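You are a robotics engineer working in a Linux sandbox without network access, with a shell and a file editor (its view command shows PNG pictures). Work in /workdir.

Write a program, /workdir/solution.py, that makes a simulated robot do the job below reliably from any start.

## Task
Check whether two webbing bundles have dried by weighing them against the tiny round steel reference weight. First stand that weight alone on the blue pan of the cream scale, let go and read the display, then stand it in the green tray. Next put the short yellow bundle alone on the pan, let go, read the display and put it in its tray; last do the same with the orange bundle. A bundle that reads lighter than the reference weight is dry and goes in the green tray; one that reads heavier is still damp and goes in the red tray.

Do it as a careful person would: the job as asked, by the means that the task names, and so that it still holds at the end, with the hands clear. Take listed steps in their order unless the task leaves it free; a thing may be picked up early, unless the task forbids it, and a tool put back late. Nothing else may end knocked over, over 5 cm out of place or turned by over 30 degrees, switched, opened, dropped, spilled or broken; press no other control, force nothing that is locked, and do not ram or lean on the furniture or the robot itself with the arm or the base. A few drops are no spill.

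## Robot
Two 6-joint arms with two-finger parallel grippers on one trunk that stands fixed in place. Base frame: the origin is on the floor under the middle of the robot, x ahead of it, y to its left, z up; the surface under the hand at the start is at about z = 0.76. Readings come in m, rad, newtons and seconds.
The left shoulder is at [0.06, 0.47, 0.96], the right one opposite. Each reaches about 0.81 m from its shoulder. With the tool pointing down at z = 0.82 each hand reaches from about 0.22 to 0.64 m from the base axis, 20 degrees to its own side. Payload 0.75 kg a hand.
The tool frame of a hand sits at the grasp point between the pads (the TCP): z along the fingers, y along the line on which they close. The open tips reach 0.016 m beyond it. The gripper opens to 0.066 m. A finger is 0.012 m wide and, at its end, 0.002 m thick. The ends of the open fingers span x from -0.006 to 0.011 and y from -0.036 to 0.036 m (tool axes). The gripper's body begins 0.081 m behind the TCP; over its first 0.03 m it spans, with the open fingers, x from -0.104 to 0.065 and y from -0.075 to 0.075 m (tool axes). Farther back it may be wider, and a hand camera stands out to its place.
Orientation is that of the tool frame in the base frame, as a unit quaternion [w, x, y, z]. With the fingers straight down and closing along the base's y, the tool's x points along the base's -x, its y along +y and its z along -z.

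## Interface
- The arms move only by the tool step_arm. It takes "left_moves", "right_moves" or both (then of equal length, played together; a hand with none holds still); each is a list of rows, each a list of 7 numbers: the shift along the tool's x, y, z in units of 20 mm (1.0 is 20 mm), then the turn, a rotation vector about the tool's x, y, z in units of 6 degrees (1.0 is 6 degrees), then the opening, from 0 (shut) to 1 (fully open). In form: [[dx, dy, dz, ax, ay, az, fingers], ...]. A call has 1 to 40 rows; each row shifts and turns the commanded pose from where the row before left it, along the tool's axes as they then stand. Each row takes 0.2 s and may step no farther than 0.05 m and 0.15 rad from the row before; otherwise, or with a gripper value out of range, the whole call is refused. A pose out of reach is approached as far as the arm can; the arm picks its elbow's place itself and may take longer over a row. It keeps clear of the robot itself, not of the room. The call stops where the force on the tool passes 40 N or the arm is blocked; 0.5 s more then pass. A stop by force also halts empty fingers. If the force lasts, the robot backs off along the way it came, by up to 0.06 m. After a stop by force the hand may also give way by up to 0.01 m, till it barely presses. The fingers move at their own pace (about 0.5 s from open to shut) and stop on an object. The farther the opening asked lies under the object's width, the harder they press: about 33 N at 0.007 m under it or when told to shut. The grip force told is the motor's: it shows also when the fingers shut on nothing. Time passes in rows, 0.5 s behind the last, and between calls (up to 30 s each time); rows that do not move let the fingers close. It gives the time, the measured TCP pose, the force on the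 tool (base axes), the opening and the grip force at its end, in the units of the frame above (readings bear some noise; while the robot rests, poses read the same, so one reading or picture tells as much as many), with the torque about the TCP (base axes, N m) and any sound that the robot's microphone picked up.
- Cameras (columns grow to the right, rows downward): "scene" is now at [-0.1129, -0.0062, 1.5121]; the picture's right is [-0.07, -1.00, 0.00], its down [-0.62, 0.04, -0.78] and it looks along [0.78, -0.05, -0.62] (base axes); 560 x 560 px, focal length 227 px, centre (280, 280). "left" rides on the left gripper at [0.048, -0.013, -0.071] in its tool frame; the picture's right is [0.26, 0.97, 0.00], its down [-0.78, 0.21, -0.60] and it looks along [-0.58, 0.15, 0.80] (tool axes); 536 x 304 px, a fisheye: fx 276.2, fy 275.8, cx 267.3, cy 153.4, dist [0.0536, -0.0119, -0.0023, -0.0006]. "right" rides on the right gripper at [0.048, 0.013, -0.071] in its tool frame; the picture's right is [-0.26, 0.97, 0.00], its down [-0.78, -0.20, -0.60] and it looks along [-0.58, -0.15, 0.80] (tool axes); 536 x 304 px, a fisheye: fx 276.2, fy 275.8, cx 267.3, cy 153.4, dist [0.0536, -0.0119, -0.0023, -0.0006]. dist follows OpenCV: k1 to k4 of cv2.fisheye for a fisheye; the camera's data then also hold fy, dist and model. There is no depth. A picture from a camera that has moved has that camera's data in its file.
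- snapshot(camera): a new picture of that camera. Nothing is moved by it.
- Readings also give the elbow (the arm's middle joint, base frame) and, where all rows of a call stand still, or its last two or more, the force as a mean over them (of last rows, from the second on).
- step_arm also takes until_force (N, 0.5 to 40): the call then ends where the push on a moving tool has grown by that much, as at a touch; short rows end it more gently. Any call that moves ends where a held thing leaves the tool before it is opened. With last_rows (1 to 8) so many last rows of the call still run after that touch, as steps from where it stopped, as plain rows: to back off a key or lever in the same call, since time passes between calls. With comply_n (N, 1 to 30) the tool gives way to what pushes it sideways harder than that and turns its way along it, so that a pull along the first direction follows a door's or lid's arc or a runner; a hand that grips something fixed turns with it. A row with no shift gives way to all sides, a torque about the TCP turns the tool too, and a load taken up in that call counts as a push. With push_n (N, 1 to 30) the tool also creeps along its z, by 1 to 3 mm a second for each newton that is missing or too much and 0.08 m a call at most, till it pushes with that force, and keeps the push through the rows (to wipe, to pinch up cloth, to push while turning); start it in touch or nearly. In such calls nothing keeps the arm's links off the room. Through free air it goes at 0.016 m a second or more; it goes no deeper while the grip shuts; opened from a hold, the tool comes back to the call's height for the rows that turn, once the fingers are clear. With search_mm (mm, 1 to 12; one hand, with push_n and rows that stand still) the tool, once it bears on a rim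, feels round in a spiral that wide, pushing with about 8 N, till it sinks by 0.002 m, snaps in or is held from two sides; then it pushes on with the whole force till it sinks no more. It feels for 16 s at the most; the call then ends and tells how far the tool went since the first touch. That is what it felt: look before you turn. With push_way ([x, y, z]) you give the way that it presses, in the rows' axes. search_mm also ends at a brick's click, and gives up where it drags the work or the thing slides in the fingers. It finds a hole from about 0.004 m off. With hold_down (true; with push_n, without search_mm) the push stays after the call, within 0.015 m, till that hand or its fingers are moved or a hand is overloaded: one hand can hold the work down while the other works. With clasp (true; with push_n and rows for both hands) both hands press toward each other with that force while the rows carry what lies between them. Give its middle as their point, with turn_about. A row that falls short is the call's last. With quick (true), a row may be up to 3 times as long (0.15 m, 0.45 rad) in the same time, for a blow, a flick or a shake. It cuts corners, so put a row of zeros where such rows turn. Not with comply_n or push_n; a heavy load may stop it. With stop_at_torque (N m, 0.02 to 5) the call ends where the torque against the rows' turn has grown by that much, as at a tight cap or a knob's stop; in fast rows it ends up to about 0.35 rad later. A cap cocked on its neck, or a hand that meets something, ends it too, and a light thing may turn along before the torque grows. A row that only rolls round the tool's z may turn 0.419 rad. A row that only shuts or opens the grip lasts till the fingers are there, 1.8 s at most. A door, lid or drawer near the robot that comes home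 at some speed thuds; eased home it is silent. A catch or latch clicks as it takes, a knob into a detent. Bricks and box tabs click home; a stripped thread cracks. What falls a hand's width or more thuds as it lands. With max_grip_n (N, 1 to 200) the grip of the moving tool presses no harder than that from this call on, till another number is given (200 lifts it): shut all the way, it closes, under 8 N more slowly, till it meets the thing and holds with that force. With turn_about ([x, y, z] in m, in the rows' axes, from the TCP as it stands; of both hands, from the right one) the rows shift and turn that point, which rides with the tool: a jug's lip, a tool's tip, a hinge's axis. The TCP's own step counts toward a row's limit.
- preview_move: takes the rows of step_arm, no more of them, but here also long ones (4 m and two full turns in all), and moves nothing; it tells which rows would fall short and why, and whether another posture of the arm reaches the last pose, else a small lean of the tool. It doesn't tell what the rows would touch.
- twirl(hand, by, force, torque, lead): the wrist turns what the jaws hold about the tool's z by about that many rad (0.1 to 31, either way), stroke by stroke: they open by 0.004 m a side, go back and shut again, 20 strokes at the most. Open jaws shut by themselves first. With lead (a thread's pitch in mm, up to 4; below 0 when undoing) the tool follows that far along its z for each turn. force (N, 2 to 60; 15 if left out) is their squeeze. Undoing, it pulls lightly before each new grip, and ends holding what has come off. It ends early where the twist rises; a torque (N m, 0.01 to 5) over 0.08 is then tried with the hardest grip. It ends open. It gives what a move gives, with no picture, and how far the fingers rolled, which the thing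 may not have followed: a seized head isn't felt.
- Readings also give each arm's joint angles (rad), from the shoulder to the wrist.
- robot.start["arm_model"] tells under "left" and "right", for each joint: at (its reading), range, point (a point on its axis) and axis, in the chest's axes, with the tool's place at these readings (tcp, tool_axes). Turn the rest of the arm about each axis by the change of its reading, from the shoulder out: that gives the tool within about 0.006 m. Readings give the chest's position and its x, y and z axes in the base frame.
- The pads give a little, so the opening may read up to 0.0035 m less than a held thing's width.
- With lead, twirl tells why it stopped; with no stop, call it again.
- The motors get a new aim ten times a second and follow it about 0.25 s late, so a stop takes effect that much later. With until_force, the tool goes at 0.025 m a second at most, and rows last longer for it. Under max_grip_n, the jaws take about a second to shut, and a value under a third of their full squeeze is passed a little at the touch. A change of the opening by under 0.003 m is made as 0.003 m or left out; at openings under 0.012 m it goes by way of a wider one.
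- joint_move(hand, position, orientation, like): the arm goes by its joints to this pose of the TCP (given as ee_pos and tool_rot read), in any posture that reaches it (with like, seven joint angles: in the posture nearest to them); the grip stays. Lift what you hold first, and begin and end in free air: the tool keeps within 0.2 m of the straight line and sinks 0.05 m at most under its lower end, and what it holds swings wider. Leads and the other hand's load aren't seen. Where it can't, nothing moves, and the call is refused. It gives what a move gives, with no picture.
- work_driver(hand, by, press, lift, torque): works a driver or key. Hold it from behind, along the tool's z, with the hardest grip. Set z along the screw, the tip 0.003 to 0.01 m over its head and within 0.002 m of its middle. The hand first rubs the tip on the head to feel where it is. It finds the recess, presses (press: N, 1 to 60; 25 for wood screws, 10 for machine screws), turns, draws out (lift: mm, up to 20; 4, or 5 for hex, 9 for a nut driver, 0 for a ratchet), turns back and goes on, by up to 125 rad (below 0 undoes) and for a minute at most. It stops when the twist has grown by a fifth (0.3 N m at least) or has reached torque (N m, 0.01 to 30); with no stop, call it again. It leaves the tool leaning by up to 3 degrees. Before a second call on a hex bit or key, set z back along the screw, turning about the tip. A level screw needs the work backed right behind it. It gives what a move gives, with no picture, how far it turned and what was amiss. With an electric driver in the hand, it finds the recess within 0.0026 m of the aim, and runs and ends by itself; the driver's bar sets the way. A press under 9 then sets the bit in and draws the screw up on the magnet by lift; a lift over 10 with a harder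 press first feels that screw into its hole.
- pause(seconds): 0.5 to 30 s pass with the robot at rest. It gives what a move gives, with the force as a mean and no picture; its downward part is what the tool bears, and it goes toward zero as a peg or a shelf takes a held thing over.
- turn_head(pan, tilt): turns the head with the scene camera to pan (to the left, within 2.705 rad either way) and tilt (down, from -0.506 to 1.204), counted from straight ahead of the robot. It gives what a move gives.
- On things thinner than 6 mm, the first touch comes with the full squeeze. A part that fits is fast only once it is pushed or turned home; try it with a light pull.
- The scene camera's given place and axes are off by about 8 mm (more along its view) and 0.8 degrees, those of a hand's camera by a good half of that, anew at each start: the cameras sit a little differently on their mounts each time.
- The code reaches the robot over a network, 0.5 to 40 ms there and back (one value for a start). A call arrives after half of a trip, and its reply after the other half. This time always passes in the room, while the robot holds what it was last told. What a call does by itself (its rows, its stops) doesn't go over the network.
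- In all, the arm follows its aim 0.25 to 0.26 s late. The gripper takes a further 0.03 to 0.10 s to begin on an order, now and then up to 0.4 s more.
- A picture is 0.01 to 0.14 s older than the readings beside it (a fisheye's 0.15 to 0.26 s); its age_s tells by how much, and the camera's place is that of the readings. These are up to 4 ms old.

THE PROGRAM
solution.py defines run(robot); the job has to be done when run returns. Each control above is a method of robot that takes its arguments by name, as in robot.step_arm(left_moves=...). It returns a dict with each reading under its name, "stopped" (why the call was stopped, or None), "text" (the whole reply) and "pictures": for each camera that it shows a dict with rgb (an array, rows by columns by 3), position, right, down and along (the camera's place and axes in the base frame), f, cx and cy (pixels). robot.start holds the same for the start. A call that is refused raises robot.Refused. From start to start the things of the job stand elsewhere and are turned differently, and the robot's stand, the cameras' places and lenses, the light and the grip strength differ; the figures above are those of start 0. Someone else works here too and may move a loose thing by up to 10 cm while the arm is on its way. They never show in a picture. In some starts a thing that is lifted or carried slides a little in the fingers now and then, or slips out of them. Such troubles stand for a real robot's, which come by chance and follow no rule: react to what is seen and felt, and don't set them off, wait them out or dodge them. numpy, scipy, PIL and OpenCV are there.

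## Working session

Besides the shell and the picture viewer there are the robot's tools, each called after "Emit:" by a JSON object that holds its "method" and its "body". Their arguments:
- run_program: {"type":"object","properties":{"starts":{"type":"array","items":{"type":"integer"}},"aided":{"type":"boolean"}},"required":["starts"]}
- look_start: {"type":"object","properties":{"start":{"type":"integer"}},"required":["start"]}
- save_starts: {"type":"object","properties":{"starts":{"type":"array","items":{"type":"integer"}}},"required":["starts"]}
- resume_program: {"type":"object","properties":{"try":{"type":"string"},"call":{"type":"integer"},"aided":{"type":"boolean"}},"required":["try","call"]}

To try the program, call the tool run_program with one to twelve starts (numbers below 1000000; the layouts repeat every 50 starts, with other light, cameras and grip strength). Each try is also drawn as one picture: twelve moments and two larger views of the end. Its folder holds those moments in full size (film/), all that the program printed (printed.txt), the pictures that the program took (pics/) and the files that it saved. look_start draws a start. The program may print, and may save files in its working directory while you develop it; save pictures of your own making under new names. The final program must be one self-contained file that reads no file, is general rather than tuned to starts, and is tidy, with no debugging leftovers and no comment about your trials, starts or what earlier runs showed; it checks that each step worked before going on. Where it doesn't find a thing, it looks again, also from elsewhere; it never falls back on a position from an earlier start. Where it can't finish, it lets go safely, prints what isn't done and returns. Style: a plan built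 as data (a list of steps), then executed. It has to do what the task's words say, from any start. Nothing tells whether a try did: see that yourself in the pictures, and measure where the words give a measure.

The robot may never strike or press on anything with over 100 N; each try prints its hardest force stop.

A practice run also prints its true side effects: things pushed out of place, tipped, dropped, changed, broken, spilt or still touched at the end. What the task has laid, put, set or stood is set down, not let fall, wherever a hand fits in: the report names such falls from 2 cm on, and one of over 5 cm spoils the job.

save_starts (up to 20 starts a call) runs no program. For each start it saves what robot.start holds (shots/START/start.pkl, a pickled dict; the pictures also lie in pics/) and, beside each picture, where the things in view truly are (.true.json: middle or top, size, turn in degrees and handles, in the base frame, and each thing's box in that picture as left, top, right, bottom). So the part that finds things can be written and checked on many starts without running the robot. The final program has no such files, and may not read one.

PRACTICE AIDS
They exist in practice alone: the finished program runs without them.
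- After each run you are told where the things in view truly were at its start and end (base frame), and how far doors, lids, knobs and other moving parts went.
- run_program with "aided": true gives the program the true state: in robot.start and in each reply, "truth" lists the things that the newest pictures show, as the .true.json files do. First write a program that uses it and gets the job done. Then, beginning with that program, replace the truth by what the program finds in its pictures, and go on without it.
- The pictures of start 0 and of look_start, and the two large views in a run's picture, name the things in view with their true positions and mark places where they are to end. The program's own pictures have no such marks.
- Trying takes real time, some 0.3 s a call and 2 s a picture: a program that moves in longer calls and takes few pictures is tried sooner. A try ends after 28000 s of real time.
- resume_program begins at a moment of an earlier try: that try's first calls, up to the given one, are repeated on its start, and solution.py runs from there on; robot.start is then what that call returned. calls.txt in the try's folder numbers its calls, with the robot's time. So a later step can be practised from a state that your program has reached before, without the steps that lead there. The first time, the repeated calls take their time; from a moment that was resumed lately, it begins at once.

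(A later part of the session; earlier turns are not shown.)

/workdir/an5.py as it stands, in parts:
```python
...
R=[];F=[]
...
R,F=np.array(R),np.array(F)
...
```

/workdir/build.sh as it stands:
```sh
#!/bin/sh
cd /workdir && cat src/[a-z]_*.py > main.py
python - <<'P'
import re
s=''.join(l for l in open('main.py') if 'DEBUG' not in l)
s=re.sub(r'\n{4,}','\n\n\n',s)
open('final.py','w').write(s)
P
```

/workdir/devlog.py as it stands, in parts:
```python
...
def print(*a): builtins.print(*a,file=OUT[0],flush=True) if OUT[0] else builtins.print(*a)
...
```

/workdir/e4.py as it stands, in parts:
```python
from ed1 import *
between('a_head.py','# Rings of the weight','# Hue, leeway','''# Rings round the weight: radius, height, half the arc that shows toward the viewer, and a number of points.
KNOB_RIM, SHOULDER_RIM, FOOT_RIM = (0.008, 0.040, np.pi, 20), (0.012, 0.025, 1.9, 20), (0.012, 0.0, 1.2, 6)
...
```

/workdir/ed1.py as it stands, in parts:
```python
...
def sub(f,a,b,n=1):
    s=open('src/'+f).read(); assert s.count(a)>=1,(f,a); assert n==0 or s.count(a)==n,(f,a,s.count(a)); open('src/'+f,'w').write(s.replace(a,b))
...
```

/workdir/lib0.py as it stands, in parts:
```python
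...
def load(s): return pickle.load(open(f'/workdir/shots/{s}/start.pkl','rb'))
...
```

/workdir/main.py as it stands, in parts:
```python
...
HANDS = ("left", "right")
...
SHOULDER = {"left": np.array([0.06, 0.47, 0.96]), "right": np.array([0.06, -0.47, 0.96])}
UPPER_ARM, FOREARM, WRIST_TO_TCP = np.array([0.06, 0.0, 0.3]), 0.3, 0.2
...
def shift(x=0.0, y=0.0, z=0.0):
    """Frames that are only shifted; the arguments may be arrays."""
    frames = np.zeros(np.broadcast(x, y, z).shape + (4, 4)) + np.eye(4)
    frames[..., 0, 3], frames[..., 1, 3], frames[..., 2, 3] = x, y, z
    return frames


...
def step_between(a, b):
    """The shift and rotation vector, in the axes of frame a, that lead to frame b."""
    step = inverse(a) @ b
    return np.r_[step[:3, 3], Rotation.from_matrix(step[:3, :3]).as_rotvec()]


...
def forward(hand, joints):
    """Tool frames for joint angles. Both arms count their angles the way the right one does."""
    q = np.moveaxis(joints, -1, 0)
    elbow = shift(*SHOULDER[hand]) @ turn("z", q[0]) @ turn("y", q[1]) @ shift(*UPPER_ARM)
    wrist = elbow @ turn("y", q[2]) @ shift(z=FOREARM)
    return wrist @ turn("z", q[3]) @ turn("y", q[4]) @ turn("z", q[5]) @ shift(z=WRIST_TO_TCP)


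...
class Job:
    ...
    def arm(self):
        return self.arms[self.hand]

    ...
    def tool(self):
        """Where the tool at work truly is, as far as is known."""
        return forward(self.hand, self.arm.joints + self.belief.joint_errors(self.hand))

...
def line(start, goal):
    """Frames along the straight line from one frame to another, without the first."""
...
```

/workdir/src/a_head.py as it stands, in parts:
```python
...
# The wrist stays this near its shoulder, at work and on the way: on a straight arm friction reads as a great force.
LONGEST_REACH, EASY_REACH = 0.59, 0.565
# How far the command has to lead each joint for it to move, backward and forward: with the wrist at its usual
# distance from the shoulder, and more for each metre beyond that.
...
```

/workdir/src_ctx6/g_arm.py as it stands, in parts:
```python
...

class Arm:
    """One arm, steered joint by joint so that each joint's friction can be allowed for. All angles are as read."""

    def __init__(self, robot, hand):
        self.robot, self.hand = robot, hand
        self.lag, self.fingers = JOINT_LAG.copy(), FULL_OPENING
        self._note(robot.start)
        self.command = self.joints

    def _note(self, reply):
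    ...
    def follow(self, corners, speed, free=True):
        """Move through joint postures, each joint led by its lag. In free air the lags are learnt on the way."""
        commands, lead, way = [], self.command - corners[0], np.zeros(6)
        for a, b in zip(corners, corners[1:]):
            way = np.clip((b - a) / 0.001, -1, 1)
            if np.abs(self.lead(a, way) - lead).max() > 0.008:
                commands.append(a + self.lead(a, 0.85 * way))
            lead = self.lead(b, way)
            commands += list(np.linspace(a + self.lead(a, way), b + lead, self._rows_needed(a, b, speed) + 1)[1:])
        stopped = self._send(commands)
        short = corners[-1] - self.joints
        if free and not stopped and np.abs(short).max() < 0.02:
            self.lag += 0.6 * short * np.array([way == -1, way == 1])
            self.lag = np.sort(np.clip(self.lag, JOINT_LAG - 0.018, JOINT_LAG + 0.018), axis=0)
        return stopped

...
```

```bash
cd /workdir && cat an5.py; sed -n '/yellow: set down, green/,/orange: reads/p' runs/025_start49/dev.txt | cut -c1-170 | grep -v look; cat > an7.py <<'P'
import pickle,glob,sys,numpy as np
from main import *
np.set_printoptions(suppress=True,precision=2,linewidth=200)
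def jac(hand,q):
    T=forward(hand,q); J=np.zeros((6,6))
    for k in range(6):
        d=np.zeros(6); d[k]=1e-6; s=step_between(T,forward(hand,q+d))/1e-6
        J[:3,k]=T[:3,:3]@s[:3]; J[3:,k]=T[:3,:3]@s[3:]
    return J
if __name__=='__main__':
  for d in sorted(glob.glob('runs/02[0-9]*')):
    try: arm,moves=pickle.load(open(d+'/arm.pkl','rb'))
    except Exception: continue
    M={n:o for n,k,o in moves}; out=''
    for hand in HANDS:
        tau=[];F=[];R=[]
        for a in arm:
            if a['hand']!=hand or not a['free'] or a['n'] not in M: continue
            o=M[a['n']]; q=a['joints']; w=np.r_[o[hand+'_contact_force'],o[hand+'_moment']]
            tau.append(jac(hand,q).T@w); F.append(np.linalg.norm(w[:3]))
            R.append(np.linalg.norm((forward(hand,q)@shift(z=-WRIST_TO_TCP))[:3,3]-SHOULDER[hand]))
        if not tau: continue
        tau=np.array(tau); k=np.argmax(F)
        out+=' | %s q2 %s q3 %s Fmax %.0f at %.3f stops %d'%(hand[0],np.percentile(tau[:,1],[5,95]),np.percentile(tau[:,2],[5,95]),F[k],R[k],sum(bool(a['stopped']) for a in arm if a['hand']==hand))
    print(d[5:],out)
P
python an7.py
```

```text
import pickle,glob,numpy as np
from main import *
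R=[];F=[]
for f in sorted(glob.glob('runs/01[2-9]*/arm.pkl')+glob.glob('runs/02*/arm.pkl')):
    try: arm,moves=pickle.load(open(f,'rb'))
    except Exception as e: continue
    for n,k,o in moves:
        for h in HANDS:
            T=frame(o[h+'_ee_pos'],Rotation.from_quat(np.roll(o[h+'_tool_rot'],-1)).as_matrix())
            R.append(np.linalg.norm(T[:3,3]-.2*T[:3,2]-SHOULDER[h])); F.append(np.linalg.norm(o[h+'_contact_force']))
R,F=np.array(R),np.array(F)
for a in [.3,.45,.5,.53,.55,.56,.57,.575,.58,.585,.59,.595]:
    m=(R>=a)&(R<a+(.005 if a>=.57 else .01 if a>=.55 else .03))
    if m.any(): print(a,m.sum(),np.round(np.percentile(F[m],[50,90,99,100])))
for q in np.arange(.5,1.3,.1):
    T=forward('right',np.array([0,0,q,0,1,0.])); print(round(q,1),round(np.linalg.norm(T[:3,3]-.2*T[:3,2]-SHOULDER['right']),4),end=' | ')
>> yellow: set down, green
 grip orange left [0.337 0.375 0.786] h80 t30 r-0 op66 gap3 off-12 C2.4 ('scale', (), False)
 #173 r trav [ 0.27 -0.42  1.08] h-0 t0 r0 err [1.4 0.8 -0.1] rot [-0.6 -0.1 -0.7] F[6.5 -0.2 2.1] op65.1
 #174 l trav [0.333 0.273 0.92 ] h75 t10 r0 err [-0.3 1.9 1.6] rot [0.4 0.2 -0.0] F[-4.2 4.0 -0.7] op66.0
 grip orange left [0.338 0.376 0.787] h81 t30 r-0 op66 gap3 off-12 C2.5 ('scale', (), False)
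 #178 l trav [0.33  0.326 0.862] h81 t30 r-0 err [2.6 -1.7 4.0] rot [0.6 0.8 -0.5] F[5.5 -4.3 2.5] op66.0
>> setback: orange is not seen where it was
 #180 l move [0.333 0.323 0.92 ] h81 t29 r-1 err [0.2 -0.9 0.9] rot [0.1 0.4 -0.3] F[-1.5 1.2 -10.6] op66.0
 grip orange left [0.337 0.372 0.784] h-99 t-20 r0 op66 gap3 off-16 C2.7 ('scale', (), False)
 #183 l trav [0.291 0.426 0.95 ] h-60 t-10 r0 err [0.3 -1.2 1.3] rot [-0.3 -0.1 0.0] F[7.1 -3.4 0.8] op66.0
 grip orange left [0.35  0.412 0.786] h81 t40 r0 op66 gap3 off-14 C5.7 ('scale', (), False)
 #188 l trav [0.34  0.35  0.861] h81 t40 r0 err [1.0 -0.7 1.2] rot [0.3 0.5 -0.3] F[-1.5 1.1 1.5] op66.0
 #190 l move [0.349 0.413 0.831] h81 t40 r-0 err [0.0 -1.1 0.6] rot [0.2 0.4 -0.2] F[2.8 -3.8 5.9] op66.0
 #192 l move [0.349 0.413 0.816] h81 t40 r-0 err [1.6 -0.5 1.0] rot [-0.0 0.1 0.3] F[3.0 -2.4 6.9] op66.0
 #194 l move [0.349 0.413 0.816] h81 t40 r-0 err [0.9 0.6 0.2] rot [0.2 -0.1 -0.1] F[7.6 -5.1 -0.3] op66.0
 #196 l move [0.349 0.413 0.8  ] h81 t40 r-0 err [-0.9 -2.2 -1.4] rot [-0.2 0.1 -0.2] F[-7.8 5.6 6.7] op66.0
 #197 l move [0.349 0.413 0.786] h81 t40 r-0 err [-1.5 -0.7 -0.9] rot [-0.1 -0.0 -0.2] F[2.8 -3.9 6.3] op66.0
 #199 l move [0.348 0.412 0.815] h81 t40 r-0 err [-0.6 -1.2 0.1] rot [-0.0 0.3 -0.3] F[3.3 -1.8 -11.5] op55.4
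 #202 l trav [0.584 0.062 0.944] h-60 t40 r0 err [-0.5 -0.5 -5.1] rot [0.1 0.3 0.4] F[-16.4 10.6 -1.5] op55.4
 #204 l move [0.584 0.062 0.924] h-61 t41 r-0 err [-2.8 0.2 -5.5] rot [0.1 0.8 -0.3] F[7.3 -3.6 5.5] op55.4
 #213 touch err 12.9 F[-21.6 12.8 -2.5]
 #213 let go [0.58  0.063 0.889] h-61 t40 r-0 thing [0.586 0.048 0.864] tilt 1.5
 #215 l move [0.582 0.061 0.931] h-61 t40 r0 err [-0.1 1.2 0.0] rot [-0.1 0.1 -0.4] F[-2.2 0.7 -7.8] op66.0
>> orange: set down, scale
 #217 l trav [0.339 0.12  0.945] h-45 t10 r0 err [1.1 -0.3 -5.4] rot [-0.1 0.5 -0.1] F[7.7 -9.2 4.2] op66.0
>> orange: reads 160 g
020_start10  | l q2 [-2.63  4.95] q3 [-2.66  7.07] Fmax 30 at 0.574 stops 0 | r q2 [-3.13  5.2 ] q3 [-3.89  4.51] Fmax 33 at 0.574 stops 0
020_start6  | l q2 [-2.81  5.33] q3 [-3.56  4.79] Fmax 30 at 0.574 stops 0 | r q2 [-3.81  4.63] q3 [-5.27  4.86] Fmax 35 at 0.582 stops 1
020_start7  | l q2 [-2.87  4.71] q3 [-2.58  6.36] Fmax 30 at 0.579 stops 0 | r q2 [-3.64  5.66] q3 [-3.75  6.33] Fmax 33 at 0.581 stops 0
020_start8  | l q2 [-2.45  4.68] q3 [-3.21  5.36] Fmax 31 at 0.575 stops 0 | r q2 [-3.44  5.24] q3 [-3.3   4.37] Fmax 27 at 0.563 stops 0
021_start14  | l q2 [-0.72  1.73] q3 [-3.54  4.76] Fmax 17 at 0.538 stops 0 | r q2 [-0.72  1.98] q3 [-3.39  4.88] Fmax 21 at 0.545 stops 0
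022_start27  | l q2 [-1.67  2.64] q3 [-4.66  3.62] Fmax 27 at 0.552 stops 1 | r q2 [-3.06  4.47] q3 [-4.25  6.35] Fmax 34 at 0.587 stops 3
023_start19  | l q2 [-2.75  5.23] q3 [-6.14  7.42] Fmax 35 at 0.569 stops 0 | r q2 [-3.13  5.1 ] q3 [-3.42  7.04] Fmax 32 at 0.575 stops 0
023_start21  | l q2 [-2.57  4.45] q3 [-3.87  6.68] Fmax 36 at 0.586 stops 0 | r q2 [-2.35  5.37] q3 [-4.54  7.09] Fmax 35 at 0.582 stops 0
023_start22  | l q2 [-2.54  5.21] q3 [-2.58  6.65] Fmax 29 at 0.572 stops 0 | r q2 [-2.92  4.47] q3 [-4.26  6.63] Fmax 31 at 0.586 stops 0
023_start23  | l q2 [-2.17  4.18] q3 [-2.64  6.02] Fmax 30 at 0.582 stops 0 | r q2 [-3.34  5.47] q3 [-3.78  5.82] Fmax 36 at 0.578 stops 0
023_start24  | l q2 [-2.75  4.7 ] q3 [-2.65  6.07] Fmax 28 at 0.570 stops 0 | r q2 [-3.28  5.79] q3 [-3.4  7.5] Fmax 35 at 0.584 stops 0
023_start25  | l q2 [-2.61  4.66] q3 [-3.22  6.33] Fmax 30 at 0.575 stops 0 | r q2 [-3.38  4.97] q3 [-3.58  6.26] Fmax 31 at 0.582 stops 0
023_start26  | l q2 [-3.09  4.96] q3 [-3.78  5.11] Fmax 27 at 0.563 stops 0 | r q2 [-3.65  5.48] q3 [-3.47  6.71] Fmax 30 at 0.572 stops 0
023_start29  | l q2 [-2.2   5.31] q3 [-3.8   7.02] Fmax 34 at 0.580 stops 0 | r q2 [-2.47  4.39] q3 [-3.5   6.48] Fmax 30 at 0.584 stops 0
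023_start31  | l q2 [-2.94  4.83] q3 [-3.55  4.25] Fmax 26 at 0.565 stops 0 | r q2 [-3.45  5.27] q3 [-3.35  6.94] Fmax 34 at 0.588 stops 0
023_start32  | l q2 [-2.22  4.85] q3 [-2.93  6.73] Fmax 30 at 0.580 stops 0 | r q2 [-3.88  5.89] q3 [-3.8   7.62] Fmax 36 at 0.589 stops 0
023_start34  | l q2 [-3.32  5.55] q3 [-3.43  7.16] Fmax 31 at 0.568 stops 0 | r q2 [-3.08  5.67] q3 [-3.35  6.73] Fmax 32 at 0.577 stops 0
023_start35  | l q2 [-2.44  4.45] q3 [-3.63  4.62] Fmax 27 at 0.562 stops 0 | r q2 [-3.35  5.33] q3 [-3.45  6.8 ] Fmax 35 at 0.585 stops 0
024_start27  | l q2 [-3.42  5.36] q3 [-3.6   5.28] Fmax 30 at 0.583 stops 1 | r q2 [-3.29  5.11] q3 [-4.62  6.62] Fmax 34 at 0.583 stops 1
025_start36  | l q2 [-2.58  4.78] q3 [-3.11  6.39] Fmax 29 at 0.573 stops 0 | r q2 [-3.18  4.61] q3 [-2.99  6.48] Fmax 29 at 0.571 stops 0
025_start37  | l q2 [-3.04  4.4 ] q3 [-3.16  6.89] Fmax 32 at 0.573 stops 0 | r q2 [-3.67  6.21] q3 [-3.43  7.62] Fmax 36 at 0.584 stops 0
025_start38  | l q2 [-2.95  5.67] q3 [-3.37  6.11] Fmax 31 at 0.575 stops 0 | r q2 [-3.13  4.44] q3 [-2.59  6.93] Fmax 31 at 0.577 stops 0
025_start39  | l q2 [-2.45  4.34] q3 [-3.7   5.73] Fmax 31 at 0.573 stops 0 | r q2 [-3.64  4.91] q3 [-3.48  5.64] Fmax 30 at 0.580 stops 0
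025_start40  | l q2 [-2.56  5.36] q3 [-2.85  6.11] Fmax 30 at 0.574 stops 0 | r q2 [-3.6   4.95] q3 [-4.63  7.59] Fmax 33 at 0.584 stops 0
025_start42  | l q2 [-2.75  4.34] q3 [-3.84  6.27] Fmax 37 at 0.589 stops 0 | r q2 [-3.89  5.56] q3 [-4.33  7.32] Fmax 34 at 0.581 stops 0
025_start43  | l q2 [-2.38  4.96] q3 [-3.29  6.82] Fmax 32 at 0.574 stops 0 | r q2 [-3.34  5.12] q3 [-4.31  6.1 ] Fmax 31 at 0.586 stops 0
025_start44  | l q2 [-2.73  4.61] q3 [-2.72  6.81] Fmax 29 at 0.572 stops 0 | r q2 [-3.44  4.81] q3 [-3.41  6.36] Fmax 31 at 0.581 stops 0
025_start45  | l q2 [-2.42  4.52] q3 [-2.64  6.18] Fmax 29 at 0.576 stops 0 | r q2 [-3.28  5.  ] q3 [-3.59  6.25] Fmax 32 at 0.582 stops 0
025_start47  | l q2 [-2.75  5.45] q3 [-2.92  7.26] Fmax 33 at 0.579 stops 0 | r q2 [-3.36  5.44] q3 [-3.48  5.33] Fmax 29 at 0.572 stops 0
025_start48  | l q2 [-2.29  4.39] q3 [-3.4   4.49] Fmax 31 at 0.578 stops 0 | r q2 [-3.13  4.73] q3 [-3.36  6.05] Fmax 33 at 0.586 stops 0
025_start49  | l q2 [-3.75  6.1 ] q3 [-3.72  8.53] Fmax 38 at 0.587 stops 13 | r q2 [-3.13  5.49] q3 [-3.09  6.52] Fmax 33 at 0.586 stops 0
```

```bash
cd /workdir && cat > an8.py <<'P'
from an7 import *
import cv2
rows=[]
for d in sorted(glob.glob('runs/02[0-9]*')):
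    try: arm,moves=pickle.load(open(d+'/arm.pkl','rb'))
    except Exception: continue
    M={n:o for n,k,o in moves}
    for a in arm:
        hand=a['hand']
        if a['n'] not in M: continue
        o=M[a['n']]; q=a['joints']; w=np.r_[o[hand+'_contact_force'],o[hand+'_moment']]
        R=np.linalg.norm((forward(hand,q)@shift(z=-WRIST_TO_TCP))[:3,3]-SHOULDER[hand])
        c=a['corners']; way=np.sign(c[-1]-c[-2])
        if a['stopped']: print(d[5:],a['n'],hand[0],'R%.3f'%R,'q',q[1:3],'first',(c[1]-c[0])[1:3],'all',(c[-1]-c[0])[1:3],'F',w[:3],'%.0f'%np.linalg.norm(w[:3]),a['stopped'][11:18],a['speed'])
        elif a['free']: rows.append((R,np.linalg.norm(w[:3]),way[1],way[2],d.endswith('49') and hand=='left',q[2]))
rows=np.array(rows)
im=np.full((420,1000,3),255,np.uint8)
for R,F,a,b,s,q in rows:
    col={(1,1):(255,0,0),(1,-1):(0,160,0),(-1,1):(0,0,255),(-1,-1):(0,0,0)}.get((a,b),(128,128,128))
    cv2.circle(im,(int((R-.5)*10000),int(410-F*10)),5 if s else 1,col,1)
for F in range(0,41,10): cv2.line(im,(0,410-F*10),(1000,410-F*10),(200,200,200))
for k in range(10): cv2.putText(im,'%.2f'%(.5+k/100),(k*100,12),0,.4,(0,0,0)); cv2.line(im,(k*100,0),(k*100,420),(200,200,200))
cv2.imwrite('v/f.png',im[...,::-1])
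P
python an8.py
```

```text
020_start6 131 r R0.588 q [0.8  0.69] first [ 0.  -0.1] all [-0.21  0.36] F [-9.4 -8.9 -1.2] 13 row 7 ( 0.022
022_start27 114 l R0.568 q [0.74 0.91] first [-0.02 -0.04] all [ 0.01 -0.08] F [0.1 0.7 0.2] 1 row 29  0.022
022_start27 153 r R0.587 q [0.91 0.7 ] first [-0.02 -0.05] all [-0.2   0.22] F [-26.4 -20.3  -4.2] 34 row 11  0.022
022_start27 154 r R0.586 q [0.84 0.71] first [-0.03 -0.01] all [-0.06 -0.01] F [-9.9 -8.9 -2.4] 14 row 8 ( 0.007
022_start27 157 r R0.585 q [0.84 0.73] first [-0.  0.] all [-0.07  0.26] F [1.6 1.5 1.7] 3 row 5 ( 0.022
024_start27 110 l R0.520 q [0.61 1.28] first [-0.02 -0.03] all [ 0.2  -0.45] F [16.2 -8.3 -0.8] 18 row 4 ( 0.022
024_start27 216 r R0.351 q [0.29 2.1 ] first [-0.07 -0.02] all [ 0.5  -1.37] F [ 0.6  0.9 -0.5] 1 row 1 ( 0.022
025_start49 237 l R0.582 q [0.91 0.76] first [-0.09  0.1 ] all [-0.44  0.66] F [-30.3  17.8  -3. ] 35 row 3 ( 0.022
025_start49 241 l R0.586 q [0.85 0.71] first [-0.13  0.27] all [-0.11  0.29] F [-30.   18.5  -6.7] 36 row 4 ( 0.022
025_start49 242 l R0.593 q [0.84 0.62] first [ 0.   -0.07] all [-0.03 -0.07] F [-11.4   7.6  -0.8] 14 row 7 ( 0.007
025_start49 245 l R0.589 q [0.81 0.67] first [-0.14  0.29] all [-0.06  0.31] F [-31.1  19.1  -9.3] 38 row 3 ( 0.022
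025_start49 246 l R0.592 q [0.77 0.62] first [-0.02 -0.03] all [-0.05 -0.03] F [-7.2  4.9 -1. ] 9 row 8 ( 0.007
025_start49 249 l R0.587 q [0.74 0.7 ] first [-0.15  0.3 ] all [0.01 0.29] F [-30.3  18.9 -13. ] 38 row 4 ( 0.022
025_start49 250 l R0.592 q [0.7  0.63] first [-0.   -0.06] all [-0.03 -0.06] F [-5.5  3.3 -2.8] 7 row 11  0.007
025_start49 253 l R0.589 q [0.68 0.67] first [-0.15  0.29] all [0.09 0.29] F [-28.6  17.7 -14.8] 37 row 4 ( 0.022
025_start49 257 l R0.589 q [0.61 0.67] first [-0.15  0.31] all [0.15 0.3 ] F [-27.   16.3 -16.7] 36 row 4 ( 0.022
025_start49 298 l R0.579 q [0.84 0.79] first [-0.09  0.1 ] all [-0.36  0.52] F [-26.   19.   -5.5] 33 row 4 ( 0.022
025_start49 302 l R0.587 q [0.81 0.7 ] first [-0.14  0.29] all [-0.05  0.18] F [-28.6  21.   -9.5] 37 row 3 ( 0.022
025_start49 306 l R0.587 q [0.73 0.7 ] first [-0.14  0.28] all [0.03 0.18] F [-29.1  21.9 -12.4] 38 row 4 ( 0.022
025_start49 310 l R0.586 q [0.63 0.71] first [-0.14  0.29] all [0.12 0.18] F [-27.4  18.8 -15.5] 37 row 4 ( 0.022
```

View /workdir/v/f.png

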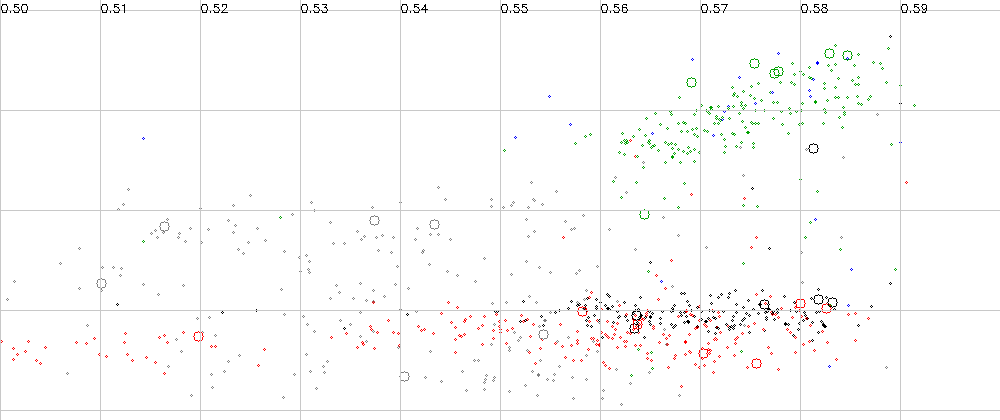

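```bash
cd /workdir && cp -r src src_ctx10 && python - <<'P'
from ed1 import *
sub('a_head.py','''LONGEST_REACH, EASY_REACH = 0.59, 0.565
''','''LONGEST_REACH, EASY_REACH = 0.59, 0.55
STRETCHED_ELBOW = 1.0
''')
sub('g_arm.py','''class Arm:
''','''def with_hops(corners):
    """Joint postures, with a hop wherever a stretched arm would turn its shoulder and elbow opposite ways.

    The friction of the two would add up in the force reading. If both go up and then both go down, it cancels.
    """
    path = [corners[0]]
    for a, b in zip(corners, corners[1:]):
        middle, turns = (a + b) / 2, (b - a)[1:3]
        if turns.prod() < 0 and middle[2] < STRETCHED_ELBOW:
            shoulder, elbow = np.abs(turns) / 2 + [0.015, 0.01]
            path.append(middle + [0, -shoulder, -elbow, 0, shoulder + elbow, 0])
        path.append(b)
    return path


class Arm:
''')
sub('g_arm.py','''        commands, lead, way = [], self.command - corners[0], np.zeros(6)
''','''        if free or forward(self.hand, corners[-1])[2, 3] > self.tool[2, 3]:
            corners = with_hops(corners)
        commands, lead, way = [], self.command - corners[0], np.zeros(6)
''')
P
./build.sh; sed -n '/orange: reads/,$p' runs/025_start42/dev.txt | cut -c1-190 | head -70; echo; sed -n '/yellow: reads/,/yellow: set down, green/p' runs/025_start43/dev.txt | cut -c1-190 | head -40
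```

```text
>> orange: reads 160 g
 grip orange left [0.523 0.063 0.891] h-91 t30 r0 op66 gap3 off2 C2.6 ('red', (), False)
 #212 l trav [0.495 0.164 1.012] h-90 t10 r0 err [-0.2 -1.3 2.3] rot [-0.4 0.0 -0.1] F[-22.2 13.8 -8.2] op66.0
 #213   look58 orange ok change [7.0 8.7 8.5] [1.1 -0.2 -0.2] true-err [3.0 -0.7 0.0] z0.879 0.7 [('o', 0.016, 0.93, True)] 0.2s
 #215   look59 orange ok change [0.5 0.2 0.3] [0.0 -0.0 0.1] true-err [2.9 -0.5 0.0] z0.879 0.8 [('o', 0.016, 0.93, True)] 0.2s
 grip orange left [0.522 0.054 0.891] h-90 t30 r0 op66 gap3 off-8 C2.5 ('red', (), False)
 #216 l trav [0.522 0.105 0.966] h-90 t30 r0 err [-0.5 -2.3 8.4] rot [-0.6 -0.2 0.4] F[-14.0 7.6 -2.3] op66.0
 #217   look60 orange ok change [-3.3 5.1 -0.8] [0.6 -0.1 -0.1] true-err [2.7 -0.3 0.0] z0.879 0.4 [('o', 0.016, 0.94, True)] 0.2s
 #218 l move [0.522 0.054 0.936] h-91 t30 r0 err [-2.0 -0.8 0.4] rot [-0.1 0.3 0.3] F[-22.5 15.9 -2.4] op66.0
 #219   look61 orange FAIL change [0.0 0.0 0.0] [-0.0 -0.0 0.0] true-err [-89.3 -34.3 0.0] z0.879 0.4 [('o', 0.016, 0.05, True)] 0.2s
>> setback: orange is not seen where it was
 #220 l move [0.52  0.053 0.976] h-91 t30 r0 err [0.9 0.2 -2.1] rot [0.1 0.1 -0.1] F[-19.5 13.8 -3.9] op66.0
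 grip orange left [0.522 0.078 0.888] h89 t-20 r-0 op66 gap3 off16 C3.0 ('red', (), False)
 #222 l trav [0.398 0.034 0.992] h-0 t20 r0 err [-1.5 -0.8 0.4] rot [0.3 0.4 0.2] F[2.3 -2.3 -0.1] op66.0
 #223   look62 orange ok change [32.0 -89.6 13.3] [-1.3 0.5 0.6] true-err [-1.4 -1.4 0.0] z0.879 0.8 [('o', 0.016, 0.05, False), ('o', 0.065, 0.85, True)] 0.9s
 #225   look63 orange ok change [-0.2 1.0 0.5] [0.1 0.0 0.1] true-err [-2.0 -1.0 0.0] z0.879 0.9 [('o', 0.016, 0.85, True)] 0.3s
 grip orange left [0.608 0.129 0.892] h-94 t40 r4 op66 gap2 off34 C11.0 ('red', (), False)
 #226 l trav [0.612 0.192 0.968] h-94 t40 r4 err [-1.0 -1.0 -0.4] rot [0.0 0.0 0.0] F[-29.9 7.8 -4.8] op66.0
 #227   look64 orange ok change [0.5 -4.1 -10.3] [0.4 -0.3 0.3] true-err [-0.3 -1.4 0.0] z0.879 0.6 [('o', 0.016, 0.79, True)] 0.2s
 #228 l move [0.61  0.129 0.938] h-94 t40 r4 err [-2.3 1.2 -1.8] rot [0.1 -0.1 0.0] F[-28.0 12.0 -1.5] op66.0
 #229   look65 orange ok change [-1.1 -0.3 1.2] [0.1 -0.1 -0.2] true-err [1.0 -1.8 0.0] z0.879 0.4 [('o', 0.016, 0.91, True)] 0.3s
 #230 l move [0.611 0.128 0.923] h-94 t40 r4 err [-2.5 1.0 -2.8] rot [0.2 0.0 -0.4] F[-21.0 8.7 -0.8] op66.0
 #231   look66 orange ok change [-0.7 -0.0 0.2] [0.1 -0.1 -0.1] true-err [1.6 -2.0 0.0] z0.879 0.3 [('o', 0.016, 0.89, True)] 0.3s
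 #232 l move [0.612 0.128 0.923] h-94 t40 r4 err [-4.6 1.6 2.2] rot [-0.2 -0.1 0.3] F[34.8 -13.6 0.0] op66.0
 #233   look67 orange ok change [0.3 0.2 -0.7] [0.1 -0.1 -0.0] true-err [1.8 -2.1 0.0] z0.879 0.3 [('o', 0.016, 0.9, True)] 0.3s
 #234 l move [0.612 0.128 0.923] h-94 t40 r4 err [-5.7 1.7 -0.1] rot [0.1 -0.0 0.3] F[-30.5 11.6 -2.5] op66.0
 #235   look68 orange ok change [-0.0 -0.3 0.4] [-0.1 -0.0 0.0] true-err [1.8 -2.1 0.0] z0.879 0.3 [('o', 0.016, 0.91, True)] 0.3s
 #236 l move [0.612 0.128 0.923] h-94 t40 r4 err [-4.6 1.4 0.6] rot [0.1 0.0 0.3] F[-30.1 11.8 -2.7] op66.0
 #237 l move [0.612 0.128 0.907] h-94 t40 r4 err [0.4 -0.4 0.7] rot [0.0 -0.1 0.6] F[-29.3 12.5 -1.3] op66.0
 #238 l move [0.612 0.128 0.892] h-94 t40 r4 err [-0.1 -0.1 -1.8] rot [0.1 -0.0 0.2] F[6.0 -1.9 4.8] op66.0
 #240 l move [0.612 0.128 0.919] h-94 t40 r4 err [-2.2 1.1 -0.5] rot [-0.2 0.1 -0.2] F[28.1 -11.4 -4.7] op56.0
 #241   look69 orange FAIL change [0.0 -0.0 -0.0] [0.0 -0.0 -0.0] true-err [1.7 -2.0 -0.5] z0.909 -0.4 [('o', 0.016, 0.9, True)] 0.6s
 #242 l trav [0.569 0.364 0.954] h-94 t40 r5 err [2.1 -1.1 -6.6] rot [0.6 0.2 -0.2] F[17.7 0.8 -0.4] op56.0
 #243   look70 orange FAIL change [0.0 -0.0 -0.0] [0.0 -0.0 -0.0] true-err [3.8 -2.2 0.3] z0.937 -0.9 [('o', 0.016, 0.93, True)] 0.6s
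 #244 l trav [0.569 0.364 0.884] h-94 t40 r5 err [-1.8 -1.1 -3.2] rot [-0.1 0.5 -0.1] F[3.2 1.1 3.8] op56.0
 #245   look71 orange FAIL change [0.0 -0.0 -0.0] [0.0 -0.0 -0.0] true-err [4.1 -2.4 1.9] z0.869 -0.6 [('o', 0.016, 0.7, True)] 0.7s
 #246 l move [0.569 0.364 0.809] h-94 t40 r5 err [-1.5 -1.3 -1.6] rot [0.4 -0.2 -0.4] F[-0.3 -0.1 4.1] op56.0
 #247   look72 orange FAIL change [0.0 -0.0 -0.0] [0.0 -0.0 -0.0] true-err [3.8 -1.8 1.4] z0.796 -1.3 [('o', 0.016, 0.91, True)] 0.6s
>> setback: orange has shifted in the fingers on its way down
 #248 l move [0.567 0.362 0.888] h-94 t40 r4 err [-1.7 -0.4 -4.4] rot [0.5 0.1 -0.1] F[-1.1 -0.4 -10.6] op56.0
 #250   look73 orange FAIL change [0.0 -0.0 -0.0] [0.0 -0.0 -0.0] true-err [3.7 -1.8 2.0] z0.871 -0.6 [('o', 0.016, 0.63, True)] 0.6s
 #251 l trav [0.568 0.074 0.944] h-64 t40 r5 err [-1.0 1.0 -1.2] rot [0.2 0.2 -0.1] F[4.8 -1.5 4.5] op56.0
 #252   look74 orange FAIL change [0.0 -0.0 -0.0] [0.0 -0.0 -0.0] true-err [4.2 -2.0 1.8] z0.931 -1.5 [('o', 0.016, 0.72, True)] 0.6s
 #253 l move [0.568 0.074 0.924] h-64 t40 r5 err [-1.2 -1.4 0.7] rot [0.1 0.2 -0.1] F[4.6 -0.6 5.6] op56.0
 #265 touch err -0.8 F[-1.1 1.0 -3.1]
 #265 let go [0.569 0.07  0.891] h-65 t41 r5 thing [0.587 0.04  0.866] tilt 1.4
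 #267 l move [0.569 0.07  0.93 ] h-65 t41 r5 err [-1.0 -0.4 -1.9] rot [0.3 0.2 -0.4] F[3.2 -2.4 -7.1] op66.0
 #268   look75 orange ok change [0.1 -0.7 3.0] [-0.8 0.6 0.1] true-err [3.8 -2.0 0.0] z0.879 -0.5 [('o', 0.016, 0.91, True)] 0.3s
 #269 l trav [0.27 0.42 1.08] h-0 t0 r0 err [-1.2 -0.7 2.9] rot [0.4 -0.5 0.6] F[5.8 -3.1 2.4] op66.0
 grip orange left [0.589 0.036 0.89 ] h-61 t40 r0 op66 gap3 off-6 C4.4 ('red', (), False)
 #273 l trav [0.5   0.134 0.992] h-60 t20 r0 err [-0.5 0.2 7.0] rot [-0.1 -0.6 0.1] F[-7.6 5.6 -2.5] op66.0
 #274   look77 orange ok change [5.0 -0.6 -0.0] [0.2 -0.3 0.0] true-err [3.9 -2.0 0.0] z0.879 -0.6 [('o', 0.016, 0.93, True)] 0.2s
 #276   look78 orange ok change [0.5 0.2 0.2] [0.2 0.1 -0.1] true-err [3.8 -1.9 0.0] z0.879 -0.5 [('o', 0.016, 0.93, True)] 0.2s
 grip orange left [0.589 0.036 0.89 ] h-61 t40 r0 op66 gap3 off-6 C4.4 ('red', (), False)
 #277 l trav [0.558 0.091 0.965] h-61 t40 r0 err [0.3 -0.4 6.1] rot [0.0 -0.5 0.4] F[4.5 -2.8 1.5] op66.0
 #278   look79 orange ok change [-3.3 2.4 -1.4] [-0.1 0.2 0.1] true-err [3.5 -1.7 0.0] z0.879 -0.7 [('o', 0.016, 0.93, True)] 0.2s
 #279 l move [0.588 0.036 0.935] h-61 t40 r0 err [-1.2 0.5 -2.0] rot [-0.0 0.3 0.1] F[-24.1 17.6 -2.4] op66.0
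 #280   look80 orange ok change [-1.2 -0.8 -0.5] [0.0 0.3 -0.0] true-err [3.7 -1.8 0.0] z0.879 -0.8 [('o', 0.016, 0.94, True)] 0.3s
 #281 l move [0.589 0.036 0.92 ] h-61 t40 r0 err [0.9 -0.9 1.6] rot [0.1 -0.2 0.2] F[3.9 -3.9 6.6] op66.0
 #282   look81 orange ok change [0.1 0.1 0.2] [0.0 0.0 -0.1] true-err [3.7 -1.8 0.0] z0.879 -0.8 [('o', 0.016, 0.95, True)] 0.4s
 #283 l move [0.589 0.036 0.904] h-61 t40 r0 err [0.6 -0.2 0.2] rot [-0.0 -0.2 0.1] F[3.8 -3.9 5.9] op66.0
 #284 l move [0.589 0.036 0.89 ] h-61 t40 r0 err [-0.9 1.1 0.6] rot [-0.1 -0.2 -0.0] F[2.6 -1.9 5.3] op66.0
 #286 l move [0.588 0.037 0.92 ] h-61 t40 r0 err [-0.5 0.2 -4.6] rot [0.4 0.5 0.1] F[0.3 -0.1 -11.6] op55.2
 #287   look82 orange ok change [-0.2 -0.0 0.0] [-0.3 -0.9 0.2] true-err [3.3 -1.9 -0.5] z0.905 -0.9 [('o', 0.016, 0.95, True)] 0.4s
 #288 l trav [0.545 0.314 0.955] h-90 t41 r-0 err [-0.4 -0.0 -2.3] rot [-0.2 0.0 0.4] F[3.1 0.0 4.6] op55.2
 #289   look83 orange ok change [-0.0 -0.0 0.0] [0.1 -0.1 -0.0] true-err [3.8 -1.6 1.5] z0.940 -0.6 [('o', 0.016, 0.97, True)] 0.4s
 #290 l trav [0.545 0.314 0.885] h-90 t41 r-0 err [1.4 0.2 0.2] rot [-0.2 0.2 -0.1] F[3.6 0.8 3.9] op55.2
 #291   look84 orange ok change [0.0 0.0 0.0] [-0.2 0.0 0.5] true-err [9.0 -1.2 0.7] z0.872 0.1 [('o', 0.016, 0.97, True)] 0.5s
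 #292 l move [0.545 0.314 0.81 ] h-91 t41 r-0 err [0.2 -0.3 -2.9] rot [-0.1 -0.0 -0.0] F[4.6 -0.9 3.0] op55.2
 #293   look85 orange ok change [0.0 0.0 -0.0] [0.1 0.1 0.1] true-err [9.1 -1.7 0.9] z0.795 -0.3 [('o', 0.016, 0.96, True)] 0.4s

>> yellow: reads 72 g
 grip yellow right [0.559 0.027 0.893] h22 t39 r9 op66 gap12 off14 C5.3 ('green', (), False)
 #167 r trav [ 0.456 -0.01   0.955] h30 t30 r0 err [4.5 -1.3 -3.9] rot [0.4 0.1 0.0] F[12.7 16.4 1.0] op65.9
 #168   look44 yellow ok change [1.3 -1.2 7.8] [0.1 0.4 -0.2] true-err [-3.5 -0.5 0.6] z0.876 -0.6 [('y', 0.016, 0.91, True)] 0.2s
 #170   look45 yellow ok change [0.7 -0.1 0.3] [-0.0 -0.0 -0.1] true-err [-3.6 -0.5 0.6] z0.876 -0.6 [('y', 0.016, 0.9, True)] 0.2s
 grip yellow right [0.558 0.027 0.893] h22 t39 r9 op66 gap12 off14 C5.3 ('green', (), False)
 #171 r trav [0.5   0.004 0.965] h22 t39 r9 err [3.5 -1.7 2.8] rot [0.2 -0.4 0.1] F[9.6 12.2 2.6] op65.9
 #172   look46 yellow ok change [-1.6 1.5 2.0] [0.0 0.4 0.1] true-err [-3.7 -0.6 0.6] z0.876 -0.7 [('y', 0.016, 0.93, True)] 0.2s
 #173 r move [0.558 0.027 0.935] h22 t39 r9 err [3.6 -3.7 -1.1] rot [0.4 0.3 0.2] F[-21.2 -22.3 -3.9] op65.9
 #174   look47 yellow ok change [-0.9 0.1 -1.1] [-0.0 0.1 0.1] true-err [-3.5 -0.4 0.6] z0.876 -0.6 [('y', 0.016, 0.96, True)] 0.2s
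 #175 r move [0.559 0.027 0.92 ] h22 t39 r9 err [2.4 0.9 3.7] rot [-0.0 -0.4 -0.0] F[5.3 5.6 5.6] op65.9
 #176   look48 yellow ok change [-0.7 -0.2 -0.1] [-0.1 0.0 0.1] true-err [-3.3 -0.2 0.6] z0.876 -0.5 [('y', 0.016, 0.95, True)] 0.3s
 #177 r move [0.559 0.028 0.904] h22 t39 r9 err [2.4 0.5 6.3] rot [0.1 -0.7 0.1] F[1.0 1.2 5.5] op65.9
>> setback: the right hand met something on its way down
 #178 r move [0.561 0.028 0.951] h22 t40 r9 err [0.6 -0.9 -3.7] rot [-0.0 -0.1 -0.0] F[6.8 7.2 -6.8] op65.9
 grip yellow right [0.531 0.016 0.892] h33 t40 r-5 op66 gap12 off44 C6.2 ('green', (), False)
 #180 r trav [ 0.456 -0.01   0.955] h30 t30 r0 err [1.0 0.3 -3.4] rot [0.0 -0.3 0.1] F[12.5 15.9 0.4] op65.9
 #181   look49 yellow ok change [3.5 -0.2 -0.3] [0.2 -0.3 -0.1] true-err [-3.0 0.0 0.6] z0.876 -0.5 [('y', 0.016, 0.91, True)] 0.2s
 #183   look50 yellow ok change [0.4 -0.1 0.3] [-0.0 -0.0 -0.1] true-err [-2.9 0.1 0.6] z0.876 -0.6 [('y', 0.016, 0.91, True)] 0.2s
 grip yellow right [0.531 0.016 0.892] h33 t40 r-5 op66 gap12 off44 C6.2 ('green', (), False)
 #184 r trav [ 0.479 -0.018  0.963] h33 t40 r-5 err [0.3 0.8 -1.6] rot [-0.1 -0.1 -0.1] F[10.1 15.0 1.0] op65.9
 #185   look51 yellow ok change [-0.9 3.0 0.6] [0.1 0.0 -0.3] true-err [-3.0 -0.1 0.6] z0.876 -0.6 [('y', 0.016, 0.91, True)] 0.2s
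 #186 r move [0.531 0.016 0.933] h33 t40 r-5 err [-1.3 -1.0 2.6] rot [-0.2 -0.4 0.1] F[-17.5 -21.5 -2.7] op65.9
 #187   look52 yellow ok change [-1.2 -0.4 -1.5] [-0.2 0.1 0.1] true-err [-2.9 0.0 0.6] z0.876 -0.5 [('y', 0.016, 0.94, True)] 0.2s
 #188 r move [0.531 0.016 0.918] h33 t40 r-5 err [0.2 0.5 7.8] rot [-0.2 -1.0 0.2] F[2.8 4.0 5.7] op65.9
 #189   look53 yellow ok change [-0.5 0.3 -0.1] [-0.1 0.0 -0.0] true-err [-2.8 0.1 0.6] z0.876 -0.5 [('y', 0.016, 0.94, True)] 0.2s
 #190 r move [0.531 0.016 0.918] h33 t40 r-5 err [-0.8 -1.3 -1.1] rot [0.0 0.1 -0.1] F[-13.2 -16.5 0.5] op65.9
 #191   look54 yellow ok change [-0.3 0.4 -0.1] [0.0 0.0 -0.1] true-err [-2.7 0.2 0.6] z0.876 -0.6 [('y', 0.016, 0.92, True)] 0.2s
 #192 r move [0.531 0.017 0.902] h33 t40 r-5 err [0.1 -0.4 0.5] rot [0.2 0.2 -0.2] F[3.2 3.3 5.7] op65.9
 #193 r move [0.531 0.017 0.892] h33 t40 r-5 err [-0.3 -1.3 -2.3] rot [0.2 0.4 -0.1] F[-0.3 0.0 5.4] op65.9
 #195 r move [0.531 0.016 0.919] h33 t40 r-5 err [-1.0 -0.1 -0.4] rot [-0.1 0.1 -0.1] F[-1.3 -0.2 -9.9] op37.0
 #196   look55 yellow ok change [-0.2 -2.0 -0.6] [-0.3 0.2 1.2] true-err [-4.6 1.9 -0.4] z0.906 0.7 [('y', 0.016, 0.9, True)] 0.3s
 #197 r trav [ 0.446 -0.222  0.955] h-42 t40 r-5 err [-0.8 1.4 -1.5] rot [-0.3 0.3 -0.3] F[0.7 1.8 4.5] op37.0
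 #198   look56 yellow ok change [-0.3 -0.4 -0.2] [0.2 -0.5 -1.5] true-err [0.0 6.2 1.2] z0.940 -1.6 [('y', 0.016, 0.81, True)] 0.4s
 #199 r trav [ 0.444 -0.223  0.885] h-41 t40 r-5 err [-0.8 0.9 -0.5] rot [-0.1 0.1 0.2] F[1.2 3.5 4.4] op37.0
 #200   look57 yellow ok change [0.2 0.5 0.0] [0.1 -0.1 0.8] true-err [0.1 6.8 0.7] z0.870 -0.6 [('y', 0.016, 0.91, True)] 0.4s
 #201 r move [ 0.445 -0.223  0.81 ] h-42 t40 r-5 err [1.4 1.7 1.1] rot [-0.4 -0.0 0.0] F[-1.3 -0.6 4.5] op37.0
 #202   look58 yellow ok change [0.2 -0.0 -0.1] [-0.1 0.0 1.0] true-err [1.2 7.0 0.7] z0.797 0.8 [('y', 0.016, 0.91, True)] 0.3s
 #210 touch err -1.0 F[2.5 3.1 -2.6]
 #210 let go [ 0.449 -0.22   0.79 ] h-41 t41 r-4 thing [ 0.482 -0.251  0.765] tilt 0.7
```

Emit:
{"method": "run_program", "body": {"starts": [49,6,32], "aided": true}}

```text
start 49: the program ran to its end; ended at 496 s after 279 calls; force stops 0; side effects: none; picture: runs/026_start49/film.png
truly, at the start (base frame, m): check weight middle [0.339, -0.456, 0.78], turned -124.0 degrees; counting scale pan top [0.58, 0.042, 0.864], turned -90.0 degrees; green pass tray top [0.45, -0.28, 0.764], turned 90.0 degrees; webbing bundle middle [0.447, -0.469, 0.772], turned -4.0 degrees; webbing bundle middle [0.34, 0.378, 0.775], turned -99.0 degrees; red reject tray top [0.52, 0.33, 0.764], turned 90.0 degrees; counting scale tare button middle [0.383, -0.048, 0.829], slid to -0.0 (shut 0.0, open 0.004); counting scale middle [0.525, 0.042, 0.812], turned -90.0 degrees; pass tray middle [0.45, -0.28, 0.79], turned 90.0 degrees; webbing bundle middle [0.679, -0.28, 0.864], turned 92.0 degrees; reject tray middle [0.52, 0.33, 0.79], turned 90.0 degrees; webbing bundle middle [0.679, -0.28, 0.784], turned 90.0 degrees
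truly, at the end (base frame, m): check weight middle [0.456, -0.201, 0.784], turned -95.0 degrees; counting scale pan top [0.58, 0.043, 0.864], turned -90.0 degrees; green pass tray top [0.453, -0.277, 0.764], turned 90.0 degrees; webbing bundle middle [0.413, -0.259, 0.776], turned 103.0 degrees; webbing bundle middle [0.545, 0.324, 0.779], turned 89.0 degrees; red reject tray top [0.522, 0.33, 0.764], turned 90.0 degrees; pass tray middle [0.453, -0.277, 0.79], turned 90.0 degrees; reject tray middle [0.522, 0.33, 0.79], turned 90.0 degrees
truly, parts that move: counting scale tare button slides from 0 (shut) to 4 (open) mm: -0 at the start, -0 to -0 on the way, -0 at the end
weight: set down, scale
weight: reads 100 g
weight: set down, green
yellow: set down, scale
yellow: reads 72 g
yellow: set down, green
orange: set down, scale
orange: reads 160 g
orange: set down, red
Done: weight in the green tray, yellow in the green tray, orange in the red tray
calls 279 pictures 80 time 496.3

start 6: the program ran to its end; ended at 453 s after 260 calls; force stops 0; side effects: none; picture: runs/026_start6/film.png
truly, at the start (base frame, m): check weight middle [0.335, -0.476, 0.78], turned -60.0 degrees; counting scale pan top [0.58, 0.042, 0.864], turned -90.0 degrees; green pass tray top [0.45, -0.28, 0.764], turned 90.0 degrees; webbing bundle middle [0.449, -0.46, 0.772], turned -10.0 degrees; webbing bundle middle [0.351, 0.361, 0.775], turned 81.0 degrees; red reject tray top [0.52, 0.33, 0.764], turned 90.0 degrees; counting scale tare button middle [0.383, -0.048, 0.829], slid to -0.0 (shut 0.0, open 0.004); pass tray middle [0.45, -0.28, 0.79], turned 90.0 degrees; counting scale middle [0.525, 0.042, 0.812], turned -90.0 degrees; webbing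 bundle middle [0.679, -0.28, 0.864], turned 92.0 degrees; reject tray middle [0.52, 0.33, 0.79], turned 90.0 degrees
truly, at the end (base frame, m): check weight middle [0.442, -0.201, 0.784], turned -29.0 degrees; counting scale pan top [0.58, 0.043, 0.864], turned -90.0 degrees; green pass tray top [0.453, -0.278, 0.764], turned 90.0 degrees; webbing bundle middle [0.467, -0.304, 0.776], turned -44.0 degrees; webbing bundle middle [0.537, 0.319, 0.779], turned -89.0 degrees; red reject tray top [0.522, 0.329, 0.764], turned 90.0 degrees; pass tray middle [0.453, -0.278, 0.79], turned 90.0 degrees; reject tray middle [0.522, 0.329, 0.79], turned 90.0 degrees
truly, parts that move: counting scale tare button slides from 0 (shut) to 4 (open) mm: -0 at the start, -0 to -0 on the way, -0 at the end
weight: set down, scale
weight: reads 100 g
weight: set down, green
yellow: set down, scale
yellow: reads 72 g
yellow: set down, green
orange: set down, scale
orange: reads 160 g
orange: set down, red
Done: weight in the green tray, yellow in the green tray, orange in the red tray
calls 260 pictures 74 time 453.0

start 32: the program ran to its end; ended at 601 s after 337 calls; force stops 0; side effects: none; picture: runs/026_start32/film.png
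truly, at the start (base frame, m): check weight middle [0.351, -0.496, 0.78], turned 59.0 degrees; counting scale pan top [0.58, 0.042, 0.864], turned -90.0 degrees; green pass tray top [0.45, -0.28, 0.764], turned 90.0 degrees; webbing bundle middle [0.479, -0.495, 0.772], turned 114.0 degrees; webbing bundle middle [0.35, 0.32, 0.775], turned 90.0 degrees; red reject tray top [0.52, 0.33, 0.764], turned 90.0 degrees; counting scale tare button middle [0.383, -0.048, 0.829], slid to -0.0 (shut 0.0, open 0.004); pass tray middle [0.45, -0.28, 0.79], turned 90.0 degrees; counting scale middle [0.525, 0.042, 0.812], turned -90.0 degrees; webbing bundle middle [0.679, -0.28, 0.864], turned 92.0 degrees; webbing bundle middle [0.679, -0.28, 0.784], turned 90.0 degrees
truly, at the end (base frame, m): check weight middle [0.432, -0.199, 0.784], turned 99.0 degrees; counting scale pan top [0.58, 0.042, 0.864], turned -90.0 degrees; green pass tray top [0.454, -0.278, 0.764], turned 90.0 degrees; webbing bundle middle [0.469, -0.259, 0.776], turned -120.0 degrees; webbing bundle middle [0.532, 0.319, 0.779], turned -91.0 degrees; red reject tray top [0.521, 0.33, 0.764], turned 90.0 degrees; pass tray middle [0.454, -0.278, 0.79], turned 90.0 degrees; reject tray middle [0.521, 0.33, 0.79], turned 90.0 degrees
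truly, parts that move: counting scale tare button slides from 0 (shut) to 4 (open) mm: -0 at the start, -0 to -0 on the way, -0 at the end
setback: weight has slipped out of the fingers
weight: set down, scale
weight: reads 100 g
weight: set down, green
yellow: set down, scale
yellow: reads 72 g
yellow: set down, green
orange: set down, scale
orange: reads 160 g
orange: set down, red
Done: weight in the green tray, yellow in the green tray, orange in the red tray
calls 337 pictures 92 time 600.9
```

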